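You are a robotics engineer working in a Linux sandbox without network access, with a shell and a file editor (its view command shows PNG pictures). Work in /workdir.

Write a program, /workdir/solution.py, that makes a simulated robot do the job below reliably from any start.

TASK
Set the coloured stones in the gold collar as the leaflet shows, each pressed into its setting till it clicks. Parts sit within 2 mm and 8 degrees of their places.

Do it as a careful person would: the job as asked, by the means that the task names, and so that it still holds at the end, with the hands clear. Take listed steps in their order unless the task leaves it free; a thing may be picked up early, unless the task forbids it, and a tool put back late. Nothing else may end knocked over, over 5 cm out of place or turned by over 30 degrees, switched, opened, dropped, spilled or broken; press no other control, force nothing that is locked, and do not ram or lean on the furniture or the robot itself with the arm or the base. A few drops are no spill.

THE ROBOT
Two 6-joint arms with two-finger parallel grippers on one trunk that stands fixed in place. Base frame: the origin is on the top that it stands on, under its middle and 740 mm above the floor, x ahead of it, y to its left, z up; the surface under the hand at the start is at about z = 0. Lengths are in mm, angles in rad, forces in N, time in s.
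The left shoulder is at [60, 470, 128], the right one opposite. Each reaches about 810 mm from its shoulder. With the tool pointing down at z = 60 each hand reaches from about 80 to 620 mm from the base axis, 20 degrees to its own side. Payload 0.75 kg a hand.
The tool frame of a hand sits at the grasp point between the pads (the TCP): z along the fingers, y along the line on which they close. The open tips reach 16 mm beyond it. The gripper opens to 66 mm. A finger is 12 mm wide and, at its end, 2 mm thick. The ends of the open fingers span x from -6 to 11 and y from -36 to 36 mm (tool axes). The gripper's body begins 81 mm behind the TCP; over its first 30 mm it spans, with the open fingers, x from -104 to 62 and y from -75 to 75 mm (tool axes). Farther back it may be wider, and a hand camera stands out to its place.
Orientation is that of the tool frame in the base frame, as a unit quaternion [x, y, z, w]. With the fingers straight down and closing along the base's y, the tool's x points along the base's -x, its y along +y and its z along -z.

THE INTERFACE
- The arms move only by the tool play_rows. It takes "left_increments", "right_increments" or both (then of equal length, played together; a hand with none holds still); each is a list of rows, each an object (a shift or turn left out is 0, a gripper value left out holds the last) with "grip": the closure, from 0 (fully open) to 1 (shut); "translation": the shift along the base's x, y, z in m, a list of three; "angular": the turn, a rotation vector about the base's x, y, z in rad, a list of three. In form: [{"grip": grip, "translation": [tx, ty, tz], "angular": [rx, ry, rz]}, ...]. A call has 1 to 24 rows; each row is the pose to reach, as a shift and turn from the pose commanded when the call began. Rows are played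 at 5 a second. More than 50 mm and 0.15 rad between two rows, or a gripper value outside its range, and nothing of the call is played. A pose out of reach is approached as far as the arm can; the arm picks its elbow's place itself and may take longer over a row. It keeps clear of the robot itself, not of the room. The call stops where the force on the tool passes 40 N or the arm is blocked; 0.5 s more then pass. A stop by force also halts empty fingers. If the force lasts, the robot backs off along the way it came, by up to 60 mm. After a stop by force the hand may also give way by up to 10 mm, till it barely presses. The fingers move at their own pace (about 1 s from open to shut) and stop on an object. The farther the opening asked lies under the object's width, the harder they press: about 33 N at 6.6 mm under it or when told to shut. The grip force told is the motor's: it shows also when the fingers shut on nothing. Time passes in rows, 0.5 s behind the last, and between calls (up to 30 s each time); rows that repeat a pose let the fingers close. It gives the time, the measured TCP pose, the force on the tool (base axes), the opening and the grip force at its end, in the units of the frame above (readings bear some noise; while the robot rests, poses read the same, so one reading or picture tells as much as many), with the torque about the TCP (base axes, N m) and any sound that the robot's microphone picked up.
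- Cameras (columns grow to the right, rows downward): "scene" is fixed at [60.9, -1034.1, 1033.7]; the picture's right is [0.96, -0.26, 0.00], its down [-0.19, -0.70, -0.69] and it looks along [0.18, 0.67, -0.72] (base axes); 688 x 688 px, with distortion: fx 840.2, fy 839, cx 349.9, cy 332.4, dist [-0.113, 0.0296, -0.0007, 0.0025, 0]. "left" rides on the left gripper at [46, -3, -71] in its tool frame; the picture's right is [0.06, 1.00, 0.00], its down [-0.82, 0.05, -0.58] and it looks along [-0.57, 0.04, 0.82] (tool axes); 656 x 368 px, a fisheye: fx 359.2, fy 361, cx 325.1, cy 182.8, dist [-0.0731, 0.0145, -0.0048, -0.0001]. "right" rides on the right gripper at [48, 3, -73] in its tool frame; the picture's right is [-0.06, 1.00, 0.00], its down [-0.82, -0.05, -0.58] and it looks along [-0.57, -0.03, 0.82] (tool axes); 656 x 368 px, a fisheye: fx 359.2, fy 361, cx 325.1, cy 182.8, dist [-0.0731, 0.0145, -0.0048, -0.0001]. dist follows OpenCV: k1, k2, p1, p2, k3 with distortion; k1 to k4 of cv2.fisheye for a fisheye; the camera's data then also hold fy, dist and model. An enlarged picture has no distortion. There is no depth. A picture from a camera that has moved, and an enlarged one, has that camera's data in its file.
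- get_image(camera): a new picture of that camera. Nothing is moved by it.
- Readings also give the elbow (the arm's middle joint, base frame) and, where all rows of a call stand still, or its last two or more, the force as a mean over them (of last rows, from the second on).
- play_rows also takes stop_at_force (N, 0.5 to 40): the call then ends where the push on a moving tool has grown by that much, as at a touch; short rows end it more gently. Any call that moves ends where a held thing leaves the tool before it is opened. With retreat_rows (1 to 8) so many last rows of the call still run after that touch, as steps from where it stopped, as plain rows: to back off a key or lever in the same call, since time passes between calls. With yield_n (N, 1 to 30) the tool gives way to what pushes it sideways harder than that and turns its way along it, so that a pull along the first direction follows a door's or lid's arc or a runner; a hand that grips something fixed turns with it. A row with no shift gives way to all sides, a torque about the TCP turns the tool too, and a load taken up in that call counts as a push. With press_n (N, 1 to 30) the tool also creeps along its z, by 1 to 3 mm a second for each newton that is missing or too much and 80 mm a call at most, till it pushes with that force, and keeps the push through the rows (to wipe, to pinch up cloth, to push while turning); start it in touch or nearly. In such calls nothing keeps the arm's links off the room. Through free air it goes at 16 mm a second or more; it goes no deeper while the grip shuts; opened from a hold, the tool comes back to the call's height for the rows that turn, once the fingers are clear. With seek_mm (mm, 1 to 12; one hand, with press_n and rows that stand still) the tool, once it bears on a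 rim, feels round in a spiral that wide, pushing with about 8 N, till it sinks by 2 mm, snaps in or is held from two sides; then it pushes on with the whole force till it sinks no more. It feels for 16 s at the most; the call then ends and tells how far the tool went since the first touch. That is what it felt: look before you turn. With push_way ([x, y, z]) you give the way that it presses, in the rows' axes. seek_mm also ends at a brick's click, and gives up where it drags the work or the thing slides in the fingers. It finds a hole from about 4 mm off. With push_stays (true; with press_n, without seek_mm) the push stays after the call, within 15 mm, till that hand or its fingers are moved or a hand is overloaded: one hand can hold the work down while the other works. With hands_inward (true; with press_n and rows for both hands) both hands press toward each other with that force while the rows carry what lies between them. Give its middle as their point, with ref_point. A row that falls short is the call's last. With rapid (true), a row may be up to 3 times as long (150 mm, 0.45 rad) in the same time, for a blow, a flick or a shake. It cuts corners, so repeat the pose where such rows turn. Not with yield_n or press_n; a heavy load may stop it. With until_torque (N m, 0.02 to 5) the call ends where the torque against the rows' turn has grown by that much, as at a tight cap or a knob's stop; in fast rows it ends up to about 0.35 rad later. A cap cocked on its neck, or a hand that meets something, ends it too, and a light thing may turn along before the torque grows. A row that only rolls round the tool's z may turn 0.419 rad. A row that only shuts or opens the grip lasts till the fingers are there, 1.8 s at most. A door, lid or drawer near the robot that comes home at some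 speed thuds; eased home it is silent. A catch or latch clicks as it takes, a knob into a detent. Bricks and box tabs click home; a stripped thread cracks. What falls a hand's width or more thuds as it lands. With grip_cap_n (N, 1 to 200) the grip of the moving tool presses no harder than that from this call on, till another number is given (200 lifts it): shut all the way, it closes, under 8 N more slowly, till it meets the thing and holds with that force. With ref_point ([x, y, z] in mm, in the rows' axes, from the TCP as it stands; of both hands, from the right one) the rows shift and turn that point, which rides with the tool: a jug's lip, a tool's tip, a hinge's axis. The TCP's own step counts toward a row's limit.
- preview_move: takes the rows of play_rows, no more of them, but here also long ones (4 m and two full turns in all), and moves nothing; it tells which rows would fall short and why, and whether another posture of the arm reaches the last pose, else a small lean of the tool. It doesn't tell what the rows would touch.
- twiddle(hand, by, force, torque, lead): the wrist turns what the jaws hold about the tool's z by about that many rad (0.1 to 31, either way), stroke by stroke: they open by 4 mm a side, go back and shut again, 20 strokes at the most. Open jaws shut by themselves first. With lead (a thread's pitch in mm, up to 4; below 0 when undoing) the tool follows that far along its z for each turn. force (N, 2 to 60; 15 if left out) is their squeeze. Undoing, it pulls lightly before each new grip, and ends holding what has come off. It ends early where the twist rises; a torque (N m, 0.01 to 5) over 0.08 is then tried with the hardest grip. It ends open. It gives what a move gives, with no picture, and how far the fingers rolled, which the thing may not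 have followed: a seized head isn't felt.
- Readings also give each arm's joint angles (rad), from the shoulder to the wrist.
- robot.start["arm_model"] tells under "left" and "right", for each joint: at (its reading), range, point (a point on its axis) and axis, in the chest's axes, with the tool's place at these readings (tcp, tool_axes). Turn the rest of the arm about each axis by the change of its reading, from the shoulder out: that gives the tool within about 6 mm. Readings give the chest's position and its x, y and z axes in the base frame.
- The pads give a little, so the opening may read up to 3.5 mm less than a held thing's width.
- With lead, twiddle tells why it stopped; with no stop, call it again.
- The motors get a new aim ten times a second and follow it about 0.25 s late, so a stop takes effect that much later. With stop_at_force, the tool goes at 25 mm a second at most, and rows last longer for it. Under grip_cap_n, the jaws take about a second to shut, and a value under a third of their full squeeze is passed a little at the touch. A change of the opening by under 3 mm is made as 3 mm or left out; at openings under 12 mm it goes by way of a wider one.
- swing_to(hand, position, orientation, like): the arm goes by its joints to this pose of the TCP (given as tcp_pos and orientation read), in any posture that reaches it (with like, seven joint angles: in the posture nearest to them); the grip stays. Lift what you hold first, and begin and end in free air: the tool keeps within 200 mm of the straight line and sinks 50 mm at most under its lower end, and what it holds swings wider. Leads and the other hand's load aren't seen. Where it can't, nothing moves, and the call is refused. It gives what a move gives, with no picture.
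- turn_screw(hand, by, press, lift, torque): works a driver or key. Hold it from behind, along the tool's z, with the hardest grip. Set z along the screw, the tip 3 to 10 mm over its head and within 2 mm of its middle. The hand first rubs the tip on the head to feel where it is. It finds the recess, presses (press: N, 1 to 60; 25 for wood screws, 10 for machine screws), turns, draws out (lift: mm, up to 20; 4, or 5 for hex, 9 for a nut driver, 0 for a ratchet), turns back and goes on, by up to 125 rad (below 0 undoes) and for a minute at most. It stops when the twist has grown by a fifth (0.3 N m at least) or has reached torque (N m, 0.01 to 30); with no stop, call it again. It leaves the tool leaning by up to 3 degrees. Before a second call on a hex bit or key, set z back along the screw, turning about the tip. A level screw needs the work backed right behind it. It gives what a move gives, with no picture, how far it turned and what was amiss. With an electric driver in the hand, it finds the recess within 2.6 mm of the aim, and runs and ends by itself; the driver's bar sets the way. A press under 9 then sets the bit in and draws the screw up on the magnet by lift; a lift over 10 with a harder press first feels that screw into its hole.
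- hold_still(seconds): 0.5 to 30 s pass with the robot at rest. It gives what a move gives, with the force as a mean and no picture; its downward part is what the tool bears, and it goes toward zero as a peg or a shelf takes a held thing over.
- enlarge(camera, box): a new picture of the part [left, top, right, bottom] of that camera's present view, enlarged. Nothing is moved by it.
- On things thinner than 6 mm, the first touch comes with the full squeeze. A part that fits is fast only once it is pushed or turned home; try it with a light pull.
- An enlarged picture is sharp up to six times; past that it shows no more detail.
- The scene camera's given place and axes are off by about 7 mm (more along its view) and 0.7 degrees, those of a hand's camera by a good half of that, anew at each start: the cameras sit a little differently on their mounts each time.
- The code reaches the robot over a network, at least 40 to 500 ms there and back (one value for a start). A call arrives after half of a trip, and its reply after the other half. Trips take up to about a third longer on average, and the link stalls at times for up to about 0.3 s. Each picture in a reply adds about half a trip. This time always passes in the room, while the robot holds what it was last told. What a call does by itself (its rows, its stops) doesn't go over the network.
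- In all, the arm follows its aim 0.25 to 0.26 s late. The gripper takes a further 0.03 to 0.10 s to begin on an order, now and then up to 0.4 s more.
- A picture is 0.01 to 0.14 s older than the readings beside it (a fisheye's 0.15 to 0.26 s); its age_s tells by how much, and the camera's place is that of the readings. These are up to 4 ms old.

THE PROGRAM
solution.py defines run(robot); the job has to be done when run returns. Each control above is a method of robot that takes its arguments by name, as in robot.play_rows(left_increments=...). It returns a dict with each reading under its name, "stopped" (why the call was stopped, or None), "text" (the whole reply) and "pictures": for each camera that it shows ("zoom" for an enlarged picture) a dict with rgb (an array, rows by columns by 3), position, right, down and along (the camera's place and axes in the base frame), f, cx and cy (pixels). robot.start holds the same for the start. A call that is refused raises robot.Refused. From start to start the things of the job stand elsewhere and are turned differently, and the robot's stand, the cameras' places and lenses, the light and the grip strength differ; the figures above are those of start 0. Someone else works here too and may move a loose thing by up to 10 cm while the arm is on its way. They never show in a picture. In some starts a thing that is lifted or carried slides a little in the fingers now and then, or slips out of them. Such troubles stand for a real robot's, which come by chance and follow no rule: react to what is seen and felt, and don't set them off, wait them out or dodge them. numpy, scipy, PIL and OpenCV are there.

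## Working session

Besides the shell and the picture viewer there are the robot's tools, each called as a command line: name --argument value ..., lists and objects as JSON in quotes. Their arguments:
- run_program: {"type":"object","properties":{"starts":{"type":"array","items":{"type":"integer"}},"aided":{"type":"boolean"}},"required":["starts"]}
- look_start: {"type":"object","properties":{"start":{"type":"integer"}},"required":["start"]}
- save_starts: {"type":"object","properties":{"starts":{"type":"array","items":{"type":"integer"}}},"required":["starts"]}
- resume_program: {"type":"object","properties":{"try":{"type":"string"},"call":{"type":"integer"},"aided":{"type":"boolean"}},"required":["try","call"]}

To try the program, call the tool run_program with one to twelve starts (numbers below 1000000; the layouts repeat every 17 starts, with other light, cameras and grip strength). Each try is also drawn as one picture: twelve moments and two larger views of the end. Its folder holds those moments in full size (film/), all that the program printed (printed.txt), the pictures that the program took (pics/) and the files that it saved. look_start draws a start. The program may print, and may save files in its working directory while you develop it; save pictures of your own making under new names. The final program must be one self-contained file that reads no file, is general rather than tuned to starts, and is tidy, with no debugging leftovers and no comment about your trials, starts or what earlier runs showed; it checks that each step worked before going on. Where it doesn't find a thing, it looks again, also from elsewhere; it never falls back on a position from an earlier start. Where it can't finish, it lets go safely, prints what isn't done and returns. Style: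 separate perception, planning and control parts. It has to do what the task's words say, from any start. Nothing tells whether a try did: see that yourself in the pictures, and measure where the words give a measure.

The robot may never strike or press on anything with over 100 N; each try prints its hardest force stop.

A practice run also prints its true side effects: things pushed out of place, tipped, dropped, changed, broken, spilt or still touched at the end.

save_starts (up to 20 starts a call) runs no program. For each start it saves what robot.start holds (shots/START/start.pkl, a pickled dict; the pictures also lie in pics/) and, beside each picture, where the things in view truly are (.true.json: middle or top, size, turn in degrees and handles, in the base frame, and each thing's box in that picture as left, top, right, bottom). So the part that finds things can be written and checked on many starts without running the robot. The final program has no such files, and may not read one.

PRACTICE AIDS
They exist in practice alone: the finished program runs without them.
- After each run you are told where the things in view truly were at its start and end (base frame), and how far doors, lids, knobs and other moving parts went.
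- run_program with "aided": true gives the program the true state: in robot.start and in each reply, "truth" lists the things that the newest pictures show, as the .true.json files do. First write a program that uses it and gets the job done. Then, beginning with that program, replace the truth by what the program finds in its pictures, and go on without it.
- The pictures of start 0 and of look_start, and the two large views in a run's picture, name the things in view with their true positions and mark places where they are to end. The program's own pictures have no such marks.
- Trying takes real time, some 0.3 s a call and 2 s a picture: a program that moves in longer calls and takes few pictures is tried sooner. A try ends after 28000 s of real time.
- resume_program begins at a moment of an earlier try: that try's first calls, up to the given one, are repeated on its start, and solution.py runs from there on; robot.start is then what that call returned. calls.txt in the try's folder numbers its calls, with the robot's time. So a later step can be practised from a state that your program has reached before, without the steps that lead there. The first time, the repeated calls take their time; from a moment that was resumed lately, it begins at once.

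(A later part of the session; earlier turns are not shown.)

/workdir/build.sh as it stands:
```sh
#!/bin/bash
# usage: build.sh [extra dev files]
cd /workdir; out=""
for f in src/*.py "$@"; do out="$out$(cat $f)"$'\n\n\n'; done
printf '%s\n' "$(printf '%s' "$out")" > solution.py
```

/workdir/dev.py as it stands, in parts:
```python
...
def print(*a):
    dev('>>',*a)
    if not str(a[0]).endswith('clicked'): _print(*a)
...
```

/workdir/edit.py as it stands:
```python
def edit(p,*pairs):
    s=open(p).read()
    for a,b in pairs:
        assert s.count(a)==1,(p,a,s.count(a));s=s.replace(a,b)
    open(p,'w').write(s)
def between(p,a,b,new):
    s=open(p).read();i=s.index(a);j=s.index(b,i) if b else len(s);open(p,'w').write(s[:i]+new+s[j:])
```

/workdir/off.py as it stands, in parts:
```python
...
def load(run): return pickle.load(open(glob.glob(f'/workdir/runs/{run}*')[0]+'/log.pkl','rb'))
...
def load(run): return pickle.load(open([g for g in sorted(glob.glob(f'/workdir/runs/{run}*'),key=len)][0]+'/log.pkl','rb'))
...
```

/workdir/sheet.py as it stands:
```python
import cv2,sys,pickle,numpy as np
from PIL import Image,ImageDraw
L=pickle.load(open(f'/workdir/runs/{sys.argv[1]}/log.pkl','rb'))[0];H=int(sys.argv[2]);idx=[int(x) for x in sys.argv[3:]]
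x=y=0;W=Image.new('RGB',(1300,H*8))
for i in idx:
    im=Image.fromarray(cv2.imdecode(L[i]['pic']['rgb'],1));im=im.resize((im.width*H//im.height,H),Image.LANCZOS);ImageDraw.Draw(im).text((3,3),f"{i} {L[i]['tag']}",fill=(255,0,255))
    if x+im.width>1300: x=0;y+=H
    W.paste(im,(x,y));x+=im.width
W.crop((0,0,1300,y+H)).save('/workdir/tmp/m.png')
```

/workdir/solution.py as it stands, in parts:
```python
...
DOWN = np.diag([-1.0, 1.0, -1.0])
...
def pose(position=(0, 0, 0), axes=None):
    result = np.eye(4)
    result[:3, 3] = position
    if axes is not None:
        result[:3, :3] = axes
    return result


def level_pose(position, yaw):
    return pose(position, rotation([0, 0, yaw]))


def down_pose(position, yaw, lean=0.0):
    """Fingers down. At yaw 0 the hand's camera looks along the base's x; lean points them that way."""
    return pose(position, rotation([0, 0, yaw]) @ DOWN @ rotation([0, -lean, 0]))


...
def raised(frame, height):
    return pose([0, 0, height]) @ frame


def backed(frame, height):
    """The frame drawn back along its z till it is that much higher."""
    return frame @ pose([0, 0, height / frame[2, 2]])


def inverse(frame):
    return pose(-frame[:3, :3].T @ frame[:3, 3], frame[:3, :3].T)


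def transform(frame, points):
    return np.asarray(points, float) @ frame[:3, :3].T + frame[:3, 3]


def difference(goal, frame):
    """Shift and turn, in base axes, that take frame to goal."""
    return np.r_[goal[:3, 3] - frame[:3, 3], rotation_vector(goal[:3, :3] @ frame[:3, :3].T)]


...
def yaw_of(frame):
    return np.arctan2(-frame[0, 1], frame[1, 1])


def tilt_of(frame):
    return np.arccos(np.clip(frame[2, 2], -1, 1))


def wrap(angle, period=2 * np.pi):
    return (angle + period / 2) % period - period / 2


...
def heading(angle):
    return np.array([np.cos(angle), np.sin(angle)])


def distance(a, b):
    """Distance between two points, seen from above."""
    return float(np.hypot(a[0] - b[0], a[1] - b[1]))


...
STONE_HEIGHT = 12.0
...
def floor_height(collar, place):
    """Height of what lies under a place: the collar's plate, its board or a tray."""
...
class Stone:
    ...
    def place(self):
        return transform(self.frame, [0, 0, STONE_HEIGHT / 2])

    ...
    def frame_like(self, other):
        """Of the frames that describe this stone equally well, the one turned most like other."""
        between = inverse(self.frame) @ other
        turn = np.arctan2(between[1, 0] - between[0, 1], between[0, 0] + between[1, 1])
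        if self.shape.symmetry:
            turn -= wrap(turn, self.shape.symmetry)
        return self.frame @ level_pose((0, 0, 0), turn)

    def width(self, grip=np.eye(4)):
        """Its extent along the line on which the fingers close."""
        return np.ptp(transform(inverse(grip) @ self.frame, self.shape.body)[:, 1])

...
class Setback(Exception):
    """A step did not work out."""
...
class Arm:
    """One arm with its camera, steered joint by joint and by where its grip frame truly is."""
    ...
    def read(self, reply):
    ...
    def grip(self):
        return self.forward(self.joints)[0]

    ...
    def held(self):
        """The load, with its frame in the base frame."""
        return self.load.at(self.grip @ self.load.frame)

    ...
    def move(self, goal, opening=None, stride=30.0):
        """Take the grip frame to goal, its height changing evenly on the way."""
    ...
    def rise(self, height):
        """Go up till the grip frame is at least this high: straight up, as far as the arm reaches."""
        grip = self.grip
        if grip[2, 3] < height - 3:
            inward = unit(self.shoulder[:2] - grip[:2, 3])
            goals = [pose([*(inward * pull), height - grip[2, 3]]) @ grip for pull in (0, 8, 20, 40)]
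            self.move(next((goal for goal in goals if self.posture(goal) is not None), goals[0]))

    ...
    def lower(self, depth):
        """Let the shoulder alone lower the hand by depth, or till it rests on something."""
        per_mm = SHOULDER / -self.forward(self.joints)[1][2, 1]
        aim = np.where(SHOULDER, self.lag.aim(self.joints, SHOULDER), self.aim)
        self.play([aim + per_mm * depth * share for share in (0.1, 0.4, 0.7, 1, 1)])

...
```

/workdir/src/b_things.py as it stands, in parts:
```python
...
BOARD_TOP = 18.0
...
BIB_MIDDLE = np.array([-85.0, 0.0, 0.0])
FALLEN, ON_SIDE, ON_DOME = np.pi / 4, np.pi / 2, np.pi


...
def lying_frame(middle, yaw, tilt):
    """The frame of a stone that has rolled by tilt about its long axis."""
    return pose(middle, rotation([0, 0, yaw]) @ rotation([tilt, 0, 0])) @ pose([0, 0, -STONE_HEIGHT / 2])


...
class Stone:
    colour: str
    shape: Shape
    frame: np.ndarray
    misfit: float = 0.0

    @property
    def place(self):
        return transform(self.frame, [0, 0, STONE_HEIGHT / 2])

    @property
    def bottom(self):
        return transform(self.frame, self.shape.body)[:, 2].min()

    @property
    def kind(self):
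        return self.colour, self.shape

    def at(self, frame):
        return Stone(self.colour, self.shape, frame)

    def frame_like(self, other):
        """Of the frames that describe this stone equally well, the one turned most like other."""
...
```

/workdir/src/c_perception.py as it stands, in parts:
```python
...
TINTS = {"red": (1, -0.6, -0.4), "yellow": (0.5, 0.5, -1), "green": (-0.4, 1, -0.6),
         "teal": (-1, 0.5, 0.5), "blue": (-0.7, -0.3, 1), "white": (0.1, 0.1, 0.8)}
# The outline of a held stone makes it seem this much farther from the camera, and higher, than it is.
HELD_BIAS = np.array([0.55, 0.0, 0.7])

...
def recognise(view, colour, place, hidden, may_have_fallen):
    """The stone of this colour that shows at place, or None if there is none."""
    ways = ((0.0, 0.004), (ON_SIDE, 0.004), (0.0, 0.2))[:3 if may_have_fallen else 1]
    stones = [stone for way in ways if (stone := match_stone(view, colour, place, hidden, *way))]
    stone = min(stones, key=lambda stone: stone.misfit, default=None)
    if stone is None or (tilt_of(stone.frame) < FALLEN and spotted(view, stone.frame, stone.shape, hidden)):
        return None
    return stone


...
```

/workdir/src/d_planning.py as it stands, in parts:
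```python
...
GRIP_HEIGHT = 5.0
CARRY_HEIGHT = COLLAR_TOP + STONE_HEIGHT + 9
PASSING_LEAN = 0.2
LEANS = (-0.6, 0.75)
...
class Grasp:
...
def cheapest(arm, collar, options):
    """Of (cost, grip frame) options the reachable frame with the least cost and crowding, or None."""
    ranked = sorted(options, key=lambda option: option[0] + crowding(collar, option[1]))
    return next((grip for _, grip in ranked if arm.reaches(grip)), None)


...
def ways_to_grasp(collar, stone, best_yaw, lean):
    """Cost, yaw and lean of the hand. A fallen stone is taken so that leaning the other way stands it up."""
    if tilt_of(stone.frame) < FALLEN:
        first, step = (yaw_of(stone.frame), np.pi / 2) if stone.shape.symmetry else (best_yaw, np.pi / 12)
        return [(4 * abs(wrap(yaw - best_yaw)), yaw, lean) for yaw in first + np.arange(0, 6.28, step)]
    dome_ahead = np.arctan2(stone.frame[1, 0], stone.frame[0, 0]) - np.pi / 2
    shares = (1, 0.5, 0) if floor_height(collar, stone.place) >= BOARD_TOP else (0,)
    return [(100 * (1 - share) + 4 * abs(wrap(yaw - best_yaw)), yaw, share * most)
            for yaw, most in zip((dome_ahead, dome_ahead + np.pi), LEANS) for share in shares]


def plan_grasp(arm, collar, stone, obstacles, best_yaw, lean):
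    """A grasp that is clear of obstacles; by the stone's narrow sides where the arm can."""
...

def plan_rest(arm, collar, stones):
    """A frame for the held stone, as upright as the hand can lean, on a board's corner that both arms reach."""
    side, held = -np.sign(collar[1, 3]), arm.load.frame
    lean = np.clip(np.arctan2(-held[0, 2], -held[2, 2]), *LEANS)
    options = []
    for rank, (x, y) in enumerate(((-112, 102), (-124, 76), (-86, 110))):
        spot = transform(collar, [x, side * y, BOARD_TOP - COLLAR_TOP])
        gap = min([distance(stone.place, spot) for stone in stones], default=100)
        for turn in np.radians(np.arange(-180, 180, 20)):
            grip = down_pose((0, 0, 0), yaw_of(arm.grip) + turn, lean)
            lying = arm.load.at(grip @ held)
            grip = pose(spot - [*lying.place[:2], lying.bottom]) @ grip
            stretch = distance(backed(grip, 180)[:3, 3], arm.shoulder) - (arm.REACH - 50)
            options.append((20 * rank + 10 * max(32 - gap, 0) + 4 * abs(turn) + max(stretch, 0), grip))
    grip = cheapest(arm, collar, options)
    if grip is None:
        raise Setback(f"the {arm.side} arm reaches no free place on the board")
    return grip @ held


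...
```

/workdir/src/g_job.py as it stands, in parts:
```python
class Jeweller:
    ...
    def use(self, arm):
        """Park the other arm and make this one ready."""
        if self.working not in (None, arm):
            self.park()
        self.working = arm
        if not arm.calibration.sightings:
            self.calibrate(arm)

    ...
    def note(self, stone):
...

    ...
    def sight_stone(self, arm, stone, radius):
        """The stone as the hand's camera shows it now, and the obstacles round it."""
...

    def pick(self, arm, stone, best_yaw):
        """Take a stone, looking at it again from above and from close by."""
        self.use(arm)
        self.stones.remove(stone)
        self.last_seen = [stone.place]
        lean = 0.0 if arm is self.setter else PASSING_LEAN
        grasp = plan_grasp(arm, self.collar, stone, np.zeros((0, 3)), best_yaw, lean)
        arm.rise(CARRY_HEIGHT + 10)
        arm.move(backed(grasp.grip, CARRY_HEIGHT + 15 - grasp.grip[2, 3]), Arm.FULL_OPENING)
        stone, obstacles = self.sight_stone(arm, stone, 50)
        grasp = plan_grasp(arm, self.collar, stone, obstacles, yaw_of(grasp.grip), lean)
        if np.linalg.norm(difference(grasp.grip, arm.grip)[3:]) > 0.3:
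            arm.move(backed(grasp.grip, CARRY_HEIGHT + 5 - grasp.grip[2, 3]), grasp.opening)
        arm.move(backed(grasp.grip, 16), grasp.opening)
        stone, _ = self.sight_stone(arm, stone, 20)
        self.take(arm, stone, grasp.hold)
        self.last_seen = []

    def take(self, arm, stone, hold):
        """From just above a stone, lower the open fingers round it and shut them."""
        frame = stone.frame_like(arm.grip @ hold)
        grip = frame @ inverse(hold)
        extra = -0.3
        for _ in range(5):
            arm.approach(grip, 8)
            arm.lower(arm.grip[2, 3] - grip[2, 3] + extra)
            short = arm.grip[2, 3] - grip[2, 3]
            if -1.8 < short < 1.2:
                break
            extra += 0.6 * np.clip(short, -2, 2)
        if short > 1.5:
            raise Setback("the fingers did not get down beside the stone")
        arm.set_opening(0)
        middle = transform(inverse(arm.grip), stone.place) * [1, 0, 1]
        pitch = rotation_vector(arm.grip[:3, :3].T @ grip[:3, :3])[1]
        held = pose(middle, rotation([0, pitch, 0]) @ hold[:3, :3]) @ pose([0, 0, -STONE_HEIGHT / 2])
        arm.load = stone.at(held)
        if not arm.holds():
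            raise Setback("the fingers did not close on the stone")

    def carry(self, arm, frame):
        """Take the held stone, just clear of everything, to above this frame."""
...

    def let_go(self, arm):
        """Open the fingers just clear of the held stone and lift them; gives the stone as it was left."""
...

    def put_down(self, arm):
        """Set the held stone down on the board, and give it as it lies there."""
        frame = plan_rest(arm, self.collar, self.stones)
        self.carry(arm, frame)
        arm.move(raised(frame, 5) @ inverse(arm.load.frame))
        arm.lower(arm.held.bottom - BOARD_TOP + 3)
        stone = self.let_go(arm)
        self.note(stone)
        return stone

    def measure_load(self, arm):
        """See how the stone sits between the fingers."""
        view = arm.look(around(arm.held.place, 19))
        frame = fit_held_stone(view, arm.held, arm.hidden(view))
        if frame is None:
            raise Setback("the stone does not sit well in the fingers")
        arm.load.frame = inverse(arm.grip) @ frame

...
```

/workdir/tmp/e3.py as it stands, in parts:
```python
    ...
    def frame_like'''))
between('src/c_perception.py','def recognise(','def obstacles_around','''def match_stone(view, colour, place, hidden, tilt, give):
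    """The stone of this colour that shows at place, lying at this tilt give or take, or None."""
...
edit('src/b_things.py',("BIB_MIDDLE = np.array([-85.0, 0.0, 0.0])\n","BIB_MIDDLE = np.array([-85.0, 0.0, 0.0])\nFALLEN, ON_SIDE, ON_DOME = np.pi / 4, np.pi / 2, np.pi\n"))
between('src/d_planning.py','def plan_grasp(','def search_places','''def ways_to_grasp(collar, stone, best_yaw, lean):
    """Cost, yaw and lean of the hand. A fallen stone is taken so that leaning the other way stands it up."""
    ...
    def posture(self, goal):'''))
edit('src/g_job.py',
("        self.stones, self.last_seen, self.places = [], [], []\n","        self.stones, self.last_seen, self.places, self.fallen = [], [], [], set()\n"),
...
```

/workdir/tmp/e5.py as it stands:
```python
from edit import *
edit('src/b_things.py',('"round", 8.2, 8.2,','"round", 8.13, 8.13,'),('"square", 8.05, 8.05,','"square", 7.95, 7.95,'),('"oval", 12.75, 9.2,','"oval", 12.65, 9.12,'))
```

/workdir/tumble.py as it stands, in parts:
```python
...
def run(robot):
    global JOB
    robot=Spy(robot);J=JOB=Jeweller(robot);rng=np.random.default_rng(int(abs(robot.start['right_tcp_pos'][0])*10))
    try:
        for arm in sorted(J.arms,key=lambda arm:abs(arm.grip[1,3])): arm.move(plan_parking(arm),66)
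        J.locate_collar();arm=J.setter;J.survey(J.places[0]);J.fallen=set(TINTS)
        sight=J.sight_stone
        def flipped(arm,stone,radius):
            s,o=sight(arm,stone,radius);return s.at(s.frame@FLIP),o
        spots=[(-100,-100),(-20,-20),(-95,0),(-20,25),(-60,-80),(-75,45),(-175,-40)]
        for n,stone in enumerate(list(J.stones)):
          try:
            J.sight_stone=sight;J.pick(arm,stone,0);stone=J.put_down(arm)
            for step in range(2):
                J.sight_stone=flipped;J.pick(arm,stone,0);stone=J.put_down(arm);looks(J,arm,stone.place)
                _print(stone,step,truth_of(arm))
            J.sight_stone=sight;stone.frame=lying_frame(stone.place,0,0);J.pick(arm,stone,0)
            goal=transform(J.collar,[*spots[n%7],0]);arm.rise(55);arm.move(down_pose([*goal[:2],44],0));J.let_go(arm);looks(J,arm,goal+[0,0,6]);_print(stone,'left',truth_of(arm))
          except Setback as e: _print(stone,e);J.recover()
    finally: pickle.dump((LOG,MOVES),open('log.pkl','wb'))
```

```bash
cd /workdir && cat > tmp/e6.py <<'E'
from edit import *
edit('src/c_perception.py',("HELD_BIAS = np.array([0.55, 0.0, 0.7])","HELD_BIAS = np.array([0.4, 0.0, 0.35])"))
edit('src/d_planning.py',("def plan_rest(arm, collar, stones):","def plan_rest(arm, collar, taken):"),
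("gap = min([distance(stone.place, spot) for stone in stones], default=100)","gap = min([distance(place, spot) for place in taken], default=100)"),
("    if tilt_of(stone.frame) < FALLEN:\n","    if stone.upright:\n"))
edit('src/b_things.py',("FALLEN, ON_SIDE, ON_DOME = np.pi / 4, np.pi / 2, np.pi\n","ON_SIDE, ON_DOME = np.pi / 2, np.pi\n"),
('''    @property
    def kind(self):
        return self.colour, self.shape

    def at(''','''    @property
    def upright(self):
        return self.frame[2, 2] > 0.6

    @property
    def kind(self):
        return self.colour, self.shape

    def at('''))
edit('src/c_perception.py',("(tilt_of(stone.frame) < FALLEN and spotted","(stone.upright and spotted"))
between('src/g_job.py','    def pick(','    def take(','''    def pick(self, arm, stone, best_yaw):
        """Take a stone, looking at it again from above and, if it stands upright, from close by."""
        self.use(arm)
        self.stones.remove(stone)
        self.last_seen = [stone.place]
        lean = 0.0 if arm is self.setter else PASSING_LEAN
        standing = stone if stone.upright else stone.at(lying_frame(stone.place, yaw_of(stone.frame), 0))
        grasp = plan_grasp(arm, self.collar, standing, np.zeros((0, 3)), best_yaw, lean)
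        arm.rise(CARRY_HEIGHT + 10)
        arm.move(backed(grasp.grip, CARRY_HEIGHT + 15 - grasp.grip[2, 3]), Arm.FULL_OPENING)
        stone, obstacles = self.sight_stone(arm, stone, 50)
        grasp = plan_grasp(arm, self.collar, stone, obstacles, yaw_of(grasp.grip), lean)
        if np.linalg.norm(difference(grasp.grip, arm.grip)[3:]) > 0.3:
            arm.move(backed(grasp.grip, CARRY_HEIGHT + 5 - grasp.grip[2, 3]), grasp.opening)
        arm.move(backed(grasp.grip, 16), grasp.opening)
        if stone.upright:
            stone, _ = self.sight_stone(arm, stone, 20)
        self.take(arm, stone, grasp.hold)
        self.last_seen = []

''')
between('src/g_job.py','    def put_down(','    def measure_load(','''    def put_down(self, arm):
        """Set the held stone down on the board, and give it as it lies there."""
        taken = [stone.place for stone in self.stones]
        for _ in range(3):
            frame = plan_rest(arm, self.collar, taken)
            self.carry(arm, frame)
            arm.move(raised(frame, 5) @ inverse(arm.load.frame))
            arm.lower(arm.held.bottom - BOARD_TOP + 3)
            if arm.held.bottom < BOARD_TOP + 6:
                stone = self.let_go(arm)
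                self.note(stone)
                return stone
            taken.append(arm.held.place)
        raise Setback("there is no free place on the board")

''')
edit('tumble.py',("stone.frame=lying_frame(stone.place,0,0);","J.fallen=set();"),("J.sight_stone=sight;J.pick(arm,stone,0);stone=J.put_down(arm)","J.sight_stone=sight;J.fallen=set(TINTS);J.pick(arm,stone,0);stone=J.put_down(arm)"))
E
PYTHONPATH=. python tmp/e6.py && ./build.sh dev.py tumble.py && python -c "import ast;ast.parse(open('solution.py').read())"
```

```text
(no output)
```

View /workdir/tmp/m.png

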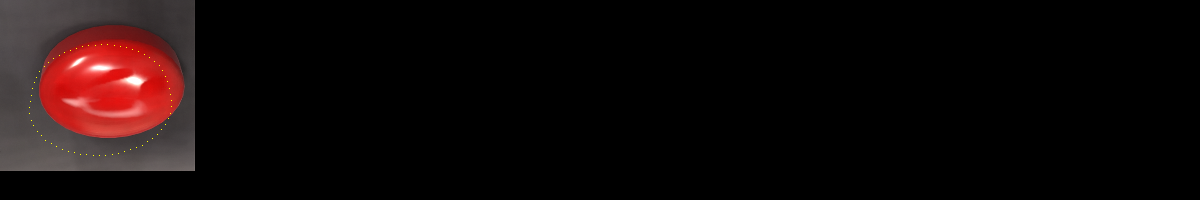

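run_program --starts '[4,11]' --aided true

```text
start 4: the program ran to its end; ended at 752 s after 522 calls; force stops 0; side effects: none; picture: runs/025_start4/film.png
truly, at the start (base frame, mm): white round stone middle [359.0, -316.0, 10.0], turned -88.0 degrees; green square stone middle [241.0, 258.0, 10.0], turned 65.0 degrees; yellow round stone middle [294.0, 234.0, 10.0], turned 3.0 degrees; red square stone middle [382.0, -358.0, 10.0], turned -55.0 degrees; yellow round stone middle [301.0, -309.0, 10.0], turned -18.0 degrees; green square stone middle [208.0, 187.0, 10.0], turned 61.0 degrees; white round stone middle [350.0, -394.0, 10.0], turned 65.0 degrees; blue oval stone middle [261.0, 163.0, 10.0], turned 37.0 degrees; teal oval stone middle [303.0, 186.0, 10.0], turned -44.0 degrees; red oval stone middle [251.0, 210.0, 10.0], turned -26.0 degrees; red oval stone middle [269.0, -345.0, 10.0], turned 25.0 degrees; teal oval stone middle [199.0, 234.0, 10.0], turned -104.0 degrees; blue oval stone middle [292.0, -387.0, 10.0], turned 3.0 degrees; white ladybird earring middle [409.0, 447.0, 5.0], turned -48.0 degrees; red ladybird earring middle [344.0, 446.0, 5.0], turned -132.0 degrees; green ladybird earring middle [412.0, 373.0, 5.0], turned -109.0 degrees
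truly, at the end (base frame, mm): 
red square stone 0 ('red square stone', [201.0, 30.0, 26.0], -24.0, 90)
red square stone 1 ('red square stone', [200.0, 32.0, 26.0], 156.0, 90)
red square stone the stone is not where it was
red oval stone 0 ('red oval stone', [189.0, 5.0, 27.0], -24.0, 90)
red oval stone 1 ('red oval stone', [187.0, 5.0, 27.0], -24.0, 90)
red oval stone the stone is not where it was
yellow round stone the fingers did not get down beside the stone
blue oval stone 0 None
blue oval stone the stone is not where it was
white round stone 0 None
white round stone 1 None
white round stone the stone is not where it was
white round stone 0 None
white round stone 1 None
white round stone the stone is not where it was

start 11: the program ran to its end; ended at 603 s after 379 calls; force stops 0; side effects: none; picture: runs/025_start11/film.png
truly, at the start (base frame, mm): white round stone middle [289.0, -274.0, 10.0], turned -89.0 degrees; green square stone middle [136.0, 227.0, 10.0], turned 125.0 degrees; yellow round stone middle [184.0, 260.0, 10.0], turned 62.0 degrees; red square stone middle [312.0, -316.0, 10.0], turned -55.0 degrees; yellow round stone middle [232.0, -267.0, 10.0], turned -19.0 degrees; green square stone middle [181.0, 163.0, 10.0], turned 120.0 degrees; white round stone middle [279.0, -351.0, 10.0], turned 64.0 degrees; blue oval stone middle [228.0, 196.0, 10.0], turned 97.0 degrees; teal oval stone middle [229.0, 244.0, 10.0], turned 15.0 degrees; red oval stone middle [182.0, 212.0, 10.0], turned 34.0 degrees; red oval stone middle [199.0, -302.0, 10.0], turned 24.0 degrees; teal oval stone middle [136.0, 179.0, 10.0], turned -44.0 degrees; blue oval stone middle [221.0, -344.0, 10.0], turned 3.0 degrees; white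 ladybird earring middle [409.0, 447.0, 5.0], turned -48.0 degrees; red ladybird earring middle [344.0, 446.0, 5.0], turned -132.0 degrees; green ladybird earring middle [412.0, 373.0, 5.0], turned -109.0 degrees
truly, at the end (base frame, mm): white round stone middle [229.0, 42.0, 35.0], turned -79.0 degrees; green square stone middle [136.0, 227.0, 10.0], turned 125.0 degrees; yellow round stone middle [184.0, 260.0, 10.0], turned 62.0 degrees; red square stone middle [194.0, 54.0, 24.0], turned -71.0 degrees; yellow round stone middle [196.0, 14.0, 24.0], turned -9.0 degrees; green square stone middle [181.0, 163.0, 10.0], turned 120.0 degrees; white round stone middle [230.0, 43.0, 24.0], turned 59.0 degrees; blue oval stone middle [228.0, 196.0, 10.0], turned 97.0 degrees; teal oval stone middle [229.0, 244.0, 10.0], turned 15.0 degrees; red oval stone middle [182.0, 212.0, 10.0], turned 34.0 degrees; red oval stone middle [193.0, -19.0, 24.0], turned -106.0 degrees; teal oval stone middle [136.0, 179.0, 10.0], turned -44.0 degrees; blue oval stone middle [194.0, 34.0, 24.0], turned 20.0 degrees; stone tray middle [182.0, 212.0, 6.0], turned -55.0 degrees; red ladybird earring middle [344.0, 446.0, 5.0], turned -132.0 degrees; red ladybird earring middle [271.0, 449.0, 5.0], turned -129.0 degrees
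red square stone the fingers did not get down beside the stone
red oval stone 0 ('red oval stone', [188.0, 1.0, 27.0], 174.0, 90)
red oval stone 1 ('red square stone', [210.0, 44.0, 24.0], -56.0, 0)
red oval stone the stone is not where it was
yellow round stone the fingers did not get down beside the stone
blue oval stone the fingers did not get down beside the stone
white round stone the fingers did not get down beside the stone
white round stone there is no free place on the board
there is no free place on the board
```

```bash
cd /workdir && grep -v -E "lined|TEXT" runs/025_start4/dev.txt | cut -c1-170 | sed -n 22,112p; echo; grep -v -E "lined|TEXT" runs/025_start11/dev.txt | cut -c1-170 | sed -n 22,48p
```

```text
  rec red [ 393. -345.   10.] ('square', array([ 392.5, -345.3,   10.3]), 38, 'tilt', 0, 0.0)
  lowered 7.2 [ -94.79 -220.18  -11.36] 2.3 take
  picked red square stone [0.68 0.   4.88] 14.5 call 32
  lowered 6.9 [-46.82  24.21  -3.16] 5.5 put_down
 [7] call 43 right sight_stone ('red square stone', [199.0, 31.0, 24.0], -55.0, 0)
  rec red [198.  38.  24.] ('square', array([198.6,  38.6,  23.5]), 37, 'tilt', 0, 0.0)
  lowered 9.6 [-47.69  23.9    2.37] 2.6 take
  picked red square stone [-3.24  0.   -5.59] 14.5 call 49
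  lowered 9.5 [-45.46  17.1    5.19] 3.3 put_down
 [8] call 63 right looks ('red square stone', [201.0, 30.0, 26.0], -24.0, 90)
 [9] call 66 right looks ('red square stone', [201.0, 30.0, 26.0], -24.0, 90)
 [10] call 68 right looks ('red square stone', [201.0, 30.0, 26.0], -24.0, 90)
 [11] call 70 right looks ('red square stone', [201.0, 30.0, 26.0], -24.0, 90)
 [12] call 74 right sight_stone ('red square stone', [201.0, 30.0, 26.0], -24.0, 90)
  rec red [201.  37.  24.] ('square', array([200.2,  37.6,  25.2]), -22, 'tilt', 90, 0.0)
  lowered 10.1 [-44.67  24.62   2.79] 3.1 take
  picked red square stone [ 5.12  0.   -6.99] 14.5 call 81
  move off [ 0.72  3.85  1.28  0.68 -0.15 -0.08] rise
  lowered 8.3 [-43.18  16.78   4.44] 4.9 put_down
 [13] call 92 right looks ('red square stone', [200.0, 32.0, 26.0], 156.0, 90)
 [14] call 95 right looks ('red square stone', [200.0, 32.0, 26.0], 156.0, 90)
 [15] call 97 right looks ('red square stone', [200.0, 32.0, 26.0], 156.0, 90)
 [16] call 99 right looks ('red square stone', [200.0, 32.0, 26.0], 156.0, 90)
 [17] call 103 right sight_stone ('red square stone', [200.0, 32.0, 26.0], 156.0, 90)
  rec red [200.  39.  24.] None
 [18] call 106 right sight_stone ('red oval stone', [269.0, -345.0, 10.0], 25.0, 0)
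  rec red [ 277. -336.   10.] ('oval', array([ 276.5, -335.4,   10.5]), 117, 'tilt', 0, 0.0)
 [19] call 109 right sight_stone ('red oval stone', [269.0, -345.0, 10.0], 25.0, 0)
  rec red [ 277. -336.   10.] ('oval', array([ 276.5, -335.3,   10.8]), 117, 'tilt', 0, 0.0)
  lowered 8.6 [-149.32 -118.21  -10.02] 3.3 take
  lowered 10.0 [-150.29 -118.13  -11.58] 2.7 take
  picked red oval stone [ 0.39 -0.    4.46] 16.4 call 118
  move off [ 2.76  0.2  10.41  0.82 -0.13 -0.12] put_down
  lowered 18.3 [-43.74  26.87  12.42] 20.7 put_down
  lowered 9.6 [-40.18  -5.35  -3.04] 5.5 put_down
 [20] call 134 right sight_stone ('red oval stone', [191.0, 4.0, 24.0], 25.0, 0)
  rec red [191.  12.  24.] ('oval', array([190.8,  11.6,  23.7]), 117, 'tilt', 0, 0.0)
  lowered 6.4 [-39.63  -5.53   4.07] 3.0 take
  move off [-0.52 -0.31 -4.14 -0.16 -0.07  0.  ] approach
  lowered 4.8 [-39.48  -4.73   4.37] 1.2 take
  lowered 11.2 [-40.18  -5.79   3.8 ] 2.9 take
  lowered 8.9 [-39.4   -3.71   3.79] 6.4 take
  lowered 14.5 [-39.67  -5.07   2.78] 6.1 take
  picked red oval stone [ 2.79  0.   -6.21] 23.5 call 153
  move off [ 1.22  2.31  3.23  0.59 -0.19  0.22] rise
  move off [-0.08 -0.5   5.16  0.94  0.41  0.2 ] carry
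  move off [ 1.42  0.49  7.74  1.04 -0.21 -0.31] put_down
  lowered 15.7 [-44.44  21.28  19.4 ] 13.1 put_down
  move off [ 0.63  0.95  3.9   0.98 -0.29 -0.38] rise
  lowered 8.8 [-38.74 -10.75   4.49] 3.3 put_down
 [21] call 169 right looks ('red oval stone', [189.0, 5.0, 27.0], -24.0, 90)
 [22] call 172 right looks ('red oval stone', [189.0, 5.0, 27.0], -24.0, 90)
 [23] call 174 right looks ('red oval stone', [189.0, 5.0, 27.0], -24.0, 90)
 [24] call 176 right looks ('red oval stone', [189.0, 5.0, 27.0], -24.0, 90)
 [25] call 180 right sight_stone ('red oval stone', [189.0, 5.0, 27.0], -24.0, 90)
  rec red [191.  12.  24.] ('oval', array([189.9,  11.5,  24.1]), -23, 'tilt', 90, 0.23)
  move off [ 0.87  1.    4.28  0.67 -0.08 -0.02] pick
  lowered 9.2 [-40.31  -4.03   1.95] 5.0 take
  picked red oval stone [ 4.51 -0.   -5.9 ] 23.1 call 188
  move off [ 0.57  2.7   7.27  0.92 -0.23 -0.26] put_down
  lowered 15.2 [-46.02  21.96  17.78] 13.8 put_down
  move off [-0.83 -2.77 -4.56 -0.77  0.25 -0.07] put_down
  lowered 3.5 [-39.68 -11.46   3.17] 4.6 put_down
 [26] call 204 right looks ('red oval stone', [187.0, 5.0, 27.0], -24.0, 90)
 [27] call 207 right looks ('red oval stone', [187.0, 5.0, 27.0], -24.0, 90)
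 [28] call 209 right looks ('red oval stone', [187.0, 5.0, 27.0], -24.0, 90)
 [29] call 211 right looks ('red oval stone', [187.0, 5.0, 27.0], -24.0, 90)
 [30] call 215 right sight_stone ('red oval stone', [187.0, 5.0, 27.0], -24.0, 90)
  rec red [189.  13.  24.] None
  rec red [204.  51.  24.] None
 [31] call 218 right sight_stone ('yellow round stone', [301.0, -309.0, 10.0], -18.0, 0)
  rec yellow [ 309. -300.   10.] ('round', array([ 309.1, -300.2,    9.7]), 0, 'tilt', 0, 0.0)
 [32] call 221 right sight_stone ('yellow round stone', [301.0, -309.0, 10.0], -18.0, 0)
  rec yellow [ 309. -300.   10.] ('round', array([ 309.3, -299.4,   10.3]), 0, 'tilt', 0, 0.0)
  lowered 8.0 [-101.23 -125.53   -9.26] 3.2 take
  lowered 9.0 [-101.5  -125.81  -11.19] 4.4 take
  picked yellow round stone [ 0.18 -0.    5.29] 14.5 call 228
  lowered 8.6 [-45.67  23.55  -3.18] 5.8 put_down
 [33] call 239 right sight_stone ('yellow round stone', [200.0, 32.0, 24.0], -18.0, 0)
  rec yellow [200.  39.  24.] ('round', array([199.8,  38.9,  23.4]), 1, 'tilt', 0, 0.0)
  lowered 8.3 [-46.19  24.31   3.68] 5.2 take
  lowered 10.6 [-45.62  24.53   4.19] 5.8 take
  lowered 9.6 [-45.45  23.79   4.77] 7.8 take
  lowered 12.0 [-46.69  23.66   3.76] 9.3 take
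  lowered 14.3 [-46.38  24.54   3.3 ] 10.5 take
  move off [-0.4  -2.06 -3.94  0.07 -0.03  0.24] pick
 [34] call 266 right sight_stone ('blue oval stone', [292.0, -387.0, 10.0], 3.0, 0)
  rec blue [ 301. -378.   10.] ('oval', array([ 300.5, -377.2,   10.7]), 95, 'tilt', 0, 0.03)
 [35] call 269 right sight_stone ('blue oval stone', [292.0, -387.0, 10.0], 3.0, 0)
  rec blue [ 301. -378.   10.] ('oval', array([ 300.8, -377.1,   11.1]), 95, 'tilt', 0, 0.02)
  lowered 9.2 [-172.02 -161.91  -12.17] 3.9 take

 [7] call 27 right sight_stone ('white round stone', [289.0, -274.0, 10.0], -89.0, 0)
  rec red [ 295. -291.   10.] ('square', array([ 295. , -290.4,   10.7]), 35, 'tilt', 0, 0.0)
  lowered 7.2 [ -98.55 -142.14  -10.91] 2.4 take
  picked red square stone [ 1.53 -0.    5.18] 14.5 call 30
  move off [-0.8  -2.44  3.45 -0.48 -0.02  0.13] carry
  move off [ 1.26 -3.66 -1.15 -0.79  0.14  0.01] put_down
  lowered 6.7 [-42.68  23.18  -3.1 ] 7.4 put_down
  move off [ 2.5   2.53 -3.07  0.96  0.01 -0.25] pick
 [8] call 41 right sight_stone ('red square stone', [204.0, 31.0, 24.0], -56.0, 0)
  rec red [185.  57.  24.] ('square', array([185.2,  57.5,  23.8]), 34, 'tilt', 0, 0.0)
  lowered 11.0 [-45.21  25.9    5.07] 3.9 take
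  lowered 11.2 [-45.08  24.86   4.84] 6.9 take
  lowered 8.9 [-44.36  25.26   4.91] 7.2 take
  lowered 12.2 [-45.27  25.78   4.99] 7.8 take
  lowered 12.9 [-45.26  24.51   4.97] 9.0 take
  move off [ 0.23 -1.29  4.67  0.5  -0.38  0.45] rise
  move off [0.82 2.77 4.36 1.   0.55 0.3 ] pick
 [9] call 65 right sight_stone ('red oval stone', [199.0, -302.0, 10.0], 24.0, 0)
  rec red [ 180. -274.   10.] ('oval', array([ 179.8, -274.5,   10.4]), 114, 'tilt', 0, 0.02)
 [10] call 68 right sight_stone ('red oval stone', [199.0, -302.0, 10.0], 24.0, 0)
  rec red [ 180. -274.   10.] ('oval', array([ 180.5, -274.7,   10.9]), 114, 'tilt', 0, 0.0)
  lowered 8.2 [-151.39  -37.68  -11.24] 3.7 take
  picked red oval stone [-0.11 -0.    4.55] 16.5 call 76
  move off [-0.95  2.67  5.36  1.02 -0.14 -0.03] put_down
  lowered 13.2 [-48.    27.23   6.56] 12.7 put_down
  lowered 8.6 [-41.52  -5.83  -3.42] 2.8 put_down
 [11] call 93 right sight_stone ('red oval stone', [189.0, 4.0, 24.0], 24.0, 0)
```

```bash
cd /workdir && cat > tmp/e7.py <<'E'
from edit import *
between('src/d_planning.py','def ways_to_grasp(','def plan_rest(','''def upright_grips(stone, best_yaw, lean):
    """Grip frames, with their costs, that close on an upright stone's wall."""
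    first, step = (yaw_of(stone.frame), np.pi / 2) if stone.shape.symmetry else (best_yaw, np.pi / 12)
    return [(0, down_pose(stone.place, yaw, lean) @ pose([0, 0, STONE_HEIGHT / 2 - GRIP_HEIGHT]))
            for yaw in first + np.arange(0, 6.28, step)]


def righting_grips(collar, stone):
    """Grip frames, with their costs, on a fallen stone: leaning the other way then turns its dome upward."""
    across = np.cross(stone.frame[:3, 0], [0, 0, 1])
    to_dome = np.arctan2(*np.copysign(1, across @ stone.frame[:3, 2]) * across[1::-1])
    shares = (1, 0.5, 0) if floor_height(collar, stone.place) >= BOARD_TOP else (0,)
    return [(100 * (1 - share), down_pose([*stone.place[:2] + 3 * share * most * heading(yaw),
                                           stone.bottom + GRIP_HEIGHT + 5 * share * abs(most)], yaw, share * most))
            for yaw, most in zip((to_dome, to_dome + np.pi), LEANS) for share in shares]


def plan_grasp(arm, collar, stone, obstacles, best_yaw, lean):
    """A grasp that is clear of obstacles; by the stone's narrow sides where the arm can."""
    def room(grip):
        local = transform(inverse(level_pose(stone.place, yaw_of(grip))), obstacles)
        return np.abs(local[np.abs(local[:, 0]) < 8, 1]).min(initial=40) - stone.width(grip) / 2

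    def drawbacks(grip):
        wide = stone.width(grip) - 2 * stone.shape.half_width
        return 6 * max(11 - room(grip), 0) + 4 * abs(wrap(yaw_of(grip) - best_yaw)) + 6 * wide

    options = upright_grips(stone, best_yaw, lean) if stone.upright else righting_grips(collar, stone)
    grip = cheapest(arm, collar, [(cost + drawbacks(grip), grip) for cost, grip in options])
    if grip is None:
        raise Setback(f"the {stone} is out of the {arm.side} arm's reach")
    hold = inverse(grip) @ stone.frame_like(grip @ pose(axes=DOWN))
    return Grasp(grip, hold, stone.width(grip) + np.clip(2 * (room(grip) - 4), 6, 11))


''')
E
PYTHONPATH=. python tmp/e7.py && ./build.sh dev.py tumble.py && python -c "import ast;ast.parse(open('solution.py').read())"
```

```text
(no output)
```

run_program --starts '[4,11]' --aided true

```text
start 4: the program ran to its end; ended at 946 s after 636 calls; force stops 0; side effects: none; picture: runs/026_start4/film.png
truly, at the start (base frame, mm): white round stone middle [359.0, -316.0, 10.0], turned -88.0 degrees; green square stone middle [241.0, 258.0, 10.0], turned 65.0 degrees; yellow round stone middle [294.0, 234.0, 10.0], turned 3.0 degrees; red square stone middle [382.0, -358.0, 10.0], turned -55.0 degrees; yellow round stone middle [301.0, -309.0, 10.0], turned -18.0 degrees; green square stone middle [208.0, 187.0, 10.0], turned 61.0 degrees; white round stone middle [350.0, -394.0, 10.0], turned 65.0 degrees; blue oval stone middle [261.0, 163.0, 10.0], turned 37.0 degrees; teal oval stone middle [303.0, 186.0, 10.0], turned -44.0 degrees; red oval stone middle [251.0, 210.0, 10.0], turned -26.0 degrees; red oval stone middle [269.0, -345.0, 10.0], turned 25.0 degrees; teal oval stone middle [199.0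, 234.0, 10.0], turned -104.0 degrees; blue oval stone middle [292.0, -387.0, 10.0], turned 3.0 degrees; white ladybird earring middle [409.0, 447.0, 5.0], turned -48.0 degrees; red ladybird earring middle [344.0, 446.0, 5.0], turned -132.0 degrees; green ladybird earring middle [412.0, 373.0, 5.0], turned -109.0 degrees
truly, at the end (base frame, mm): 
red square stone 0 ('red square stone', [191.0, 37.0, 24.0], -55.0, 0)
red square stone 1 ('red square stone', [191.0, 38.0, 24.0], -55.0, 0)
red square stone left ('red square stone', [221.0, -183.0, 24.0], -102.0, 0)
red oval stone 0 ('red oval stone', [189.0, 41.0, 24.0], -38.0, 0)
red oval stone 1 ('red oval stone', [196.0, 29.0, 27.0], 51.0, 90)
red oval stone the stone is not where it was
yellow round stone 0 ('yellow round stone', [188.0, 13.0, 24.0], -15.0, 0)
yellow round stone 1 ('yellow round stone', [186.0, 15.0, 24.0], 5.0, 0)
yellow round stone left None
blue oval stone 0 None
blue oval stone a place is out of the right arm's reach
white round stone 0 None
white round stone 1 None
white round stone the stone is not where it was
white round stone 0 None
white round stone 1 None
white round stone left None

start 11: the program ran to its end; ended at 912 s after 577 calls; force stops 0; side effects: none; picture: runs/026_start11/film.png
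truly, at the start (base frame, mm): white round stone middle [289.0, -274.0, 10.0], turned -89.0 degrees; green square stone middle [136.0, 227.0, 10.0], turned 125.0 degrees; yellow round stone middle [184.0, 260.0, 10.0], turned 62.0 degrees; red square stone middle [312.0, -316.0, 10.0], turned -55.0 degrees; yellow round stone middle [232.0, -267.0, 10.0], turned -19.0 degrees; green square stone middle [181.0, 163.0, 10.0], turned 120.0 degrees; white round stone middle [279.0, -351.0, 10.0], turned 64.0 degrees; blue oval stone middle [228.0, 196.0, 10.0], turned 97.0 degrees; teal oval stone middle [229.0, 244.0, 10.0], turned 15.0 degrees; red oval stone middle [182.0, 212.0, 10.0], turned 34.0 degrees; red oval stone middle [199.0, -302.0, 10.0], turned 24.0 degrees; teal oval stone middle [136.0, 179.0, 10.0], turned -44.0 degrees; blue oval stone middle [221.0, -344.0, 10.0], turned 3.0 degrees; white ladybird earring middle [409.0, 447.0, 5.0], turned -48.0 degrees; red ladybird earring middle [344.0, 446.0, 5.0], turned -132.0 degrees; green ladybird earring middle [412.0, 373.0, 5.0], turned -109.0 degrees
truly, at the end (base frame, mm): white round stone middle [202.0, 41.0, 24.0], turned -92.0 degrees; green square stone middle [136.0, 227.0, 10.0], turned 125.0 degrees; yellow round stone middle [184.0, 260.0, 10.0], turned 62.0 degrees; red square stone middle [222.0, -170.0, 24.0], turned -84.0 degrees; yellow round stone middle [161.0, -2.0, 6.0], turned -3.0 degrees; green square stone middle [181.0, 163.0, 10.0], turned 120.0 degrees; white round stone middle [253.0, -158.0, 27.0], turned 89.0 degrees; blue oval stone middle [228.0, 196.0, 10.0], turned 97.0 degrees; teal oval stone middle [229.0, 244.0, 10.0], turned 15.0 degrees; red oval stone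 middle [182.0, 212.0, 10.0], turned 34.0 degrees; red oval stone middle [186.0, 47.0, 24.0], turned -35.0 degrees; teal oval stone middle [136.0, 179.0, 10.0], turned -44.0 degrees; blue oval stone middle [317.0, -29.0, 24.0], turned -68.0 degrees; stone tray middle [182.0, 212.0, 6.0], turned -55.0 degrees; red ladybird earring middle [344.0, 446.0, 5.0], turned -132.0 degrees; red ladybird earring middle [271.0, 449.0, 5.0], turned -129.0 degrees
red square stone 0 ('red square stone', [199.0, 32.0, 24.0], -57.0, 0)
red square stone 1 ('red square stone', [199.0, 32.0, 24.0], -57.0, 0)
red square stone left ('red square stone', [222.0, -170.0, 24.0], -84.0, 0)
red oval stone 0 ('red oval stone', [200.0, 35.0, 24.0], -37.0, 0)
red oval stone the fingers did not close on the stone
yellow round stone 0 ('yellow round stone', [191.0, 5.0, 24.0], -10.0, 0)
yellow round stone 1 ('yellow round stone', [196.0, 3.0, 26.0], -117.0, 90)
yellow round stone the stone is not where it was
blue oval stone 0 ('red oval stone', [197.0, 41.0, 24.0], -39.0, 0)
blue oval stone 1 None
blue oval stone left ('blue oval stone', [317.0, -29.0, 24.0], -68.0, 0)
white round stone 0 ('red oval stone', [189.0, 46.0, 24.0], -37.0, 0)
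white round stone 1 ('red oval stone', [189.0, 46.0, 24.0], -37.0, 0)
white round stone left ('white round stone', [253.0, -158.0, 27.0], 89.0, 146)
white round stone the fingers did not close on the stone
```

```bash
cd /workdir && grep -v -E "lined|TEXT|looks" runs/026_start4/dev.txt | cut -c1-170 | sed -n 24,75p; python sheet.py 026_start11 160 $(python -c "
import pickle;L=pickle.load(open('runs/026_start11/log.pkl','rb'))[0]
print(*[i for i,l in enumerate(L) if l['tag']=='looks'][2::4],*[i for i,l in enumerate(L) if l['tag']=='looks'][1::4])")
```

```text
  lowered 7.7 [ -94.94 -220.89  -11.31] 2.4 take
  picked red square stone [ 0.51 -0.    4.07] 14.5 call 32
  lowered 7.9 [-45.46  24.43  -3.02] 2.9 put_down
  move off [-0.59  1.9  -3.73  0.21  0.44 -0.05] rise
 [7] call 43 right sight_stone ('red square stone', [200.0, 30.0, 24.0], -55.0, 0)
  rec red [200.  38.  24.] ('square', array([200.3,  38.6,  23.7]), 37, 'tilt', 0, 0.0)
  lowered 6.7 [-44.41  22.92   5.01] 3.1 take
  lowered 6.9 [-45.95  22.81   4.62] 3.0 take
  lowered 11.8 [-44.39  22.69   5.61] 3.4 take
  lowered 12.7 [-44.15  21.93   1.7 ] 0.9 take
  picked red square stone [ 1.04  0.   -7.12] 14.5 call 62
  move off [-1.8   3.1   3.61  0.44  0.21  0.38] carry
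  lowered 10.0 [-40.89  20.84   7.63] 3.7 put_down
 [12] call 84 right sight_stone ('red square stone', [191.0, 37.0, 24.0], -55.0, 0)
  rec red [191.  44.  24.] ('square', array([191.2,  44.6,  23.4]), 37, 'tilt', 0, 0.0)
  lowered 6.9 [-55.19  23.15   5.21] 1.9 take
  lowered 11.8 [-55.93  23.55   2.81] 2.7 take
  picked red square stone [ 1.96 -0.   -5.77] 14.5 call 92
  lowered 8.6 [-39.6   20.66   6.62] 4.7 put_down
 [17] call 114 right sight_stone ('red square stone', [191.0, 38.0, 24.0], -55.0, 0)
  rec red [190.  45.  24.] ('square', array([190.4,  45.6,  23.5]), 37, 'tilt', 0, 0.0)
 [18] call 117 right sight_stone ('red square stone', [191.0, 38.0, 24.0], -55.0, 0)
  rec red [190.  45.  24.] ('square', array([190.5,  45.5,  23.7]), 37, 'tilt', 0, 0.0)
  lowered 6.6 [-57.11  23.69   2.31] 3.5 take
  picked red square stone [-0.51  0.    5.42] 14.5 call 123
 [23] call 142 right sight_stone ('red oval stone', [269.0, -345.0, 10.0], 25.0, 0)
  rec red [ 278. -336.   10.] ('oval', array([ 277.6, -335.4,   10.6]), 117, 'tilt', 0, 0.0)
 [24] call 145 right sight_stone ('red oval stone', [269.0, -345.0, 10.0], 25.0, 0)
  rec red [ 279. -336.   10.] ('oval', array([ 278.6, -335.2,   10.8]), 117, 'tilt', 0, 0.0)
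  lowered 7.2 [-149.25 -120.84  -11.69] 3.5 take
  picked red oval stone [ 1.31 -0.    3.96] 16.4 call 148
  move off [ 3.34 -1.67 -2.88 -0.71  0.16 -0.17] carry
  lowered 6.5 [-43.57  24.65  -2.47] 6.6 put_down
 [25] call 159 right sight_stone ('red oval stone', [204.0, 32.0, 24.0], 25.0, 0)
  rec red [203.  39.  24.] ('oval', array([203.3,  39.3,  23.8]), 117, 'tilt', 0, 0.0)
  lowered 7.4 [-42.76  26.82   4.95] 2.8 take
  lowered 10.2 [-42.27  26.26   2.19] 2.4 take
  picked red oval stone [-1.56  0.   -6.65] 23.5 call 171
  lowered 8.9 [-40.6   24.29  10.65] 7.0 put_down
 [30] call 193 right sight_stone ('red oval stone', [189.0, 41.0, 24.0], -38.0, 0)
  rec red [188.  48.  24.] ('oval', array([188.5,  48.4,  23.5]), 53, 'tilt', 0, 0.0)
  move off [-1.35 -1.26 -4.49 -0.45  1.12 -0.11] pick
  move off [-1.04 -0.84 -5.04 -0.4   0.82  0.02] approach
  lowered 6.6 [-58.76  26.22   6.65] 2.5 take
  lowered 11.8 [-58.11  23.74   2.88] -0.6 take
  picked red oval stone [ 2.07 -0.   -6.35] 23.3 call 210
  lowered 9.7 [-39.84  22.91   6.07] 4.8 put_down
 [35] call 232 right sight_stone ('red oval stone', [196.0, 29.0, 27.0], 51.0, 90)
  rec red [197.  38.  24.] None
 [36] call 235 right sight_stone ('yellow round stone', [301.0, -309.0, 10.0], -18.0, 0)
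  rec yellow [ 311. -300.   10.] ('round', array([ 310.6, -299.5,    9.8]), 0, 'tilt', 0, 0.0)
 [37] call 238 right sight_stone ('yellow round stone', [301.0, -309.0, 10.0], -18.0, 0)
```

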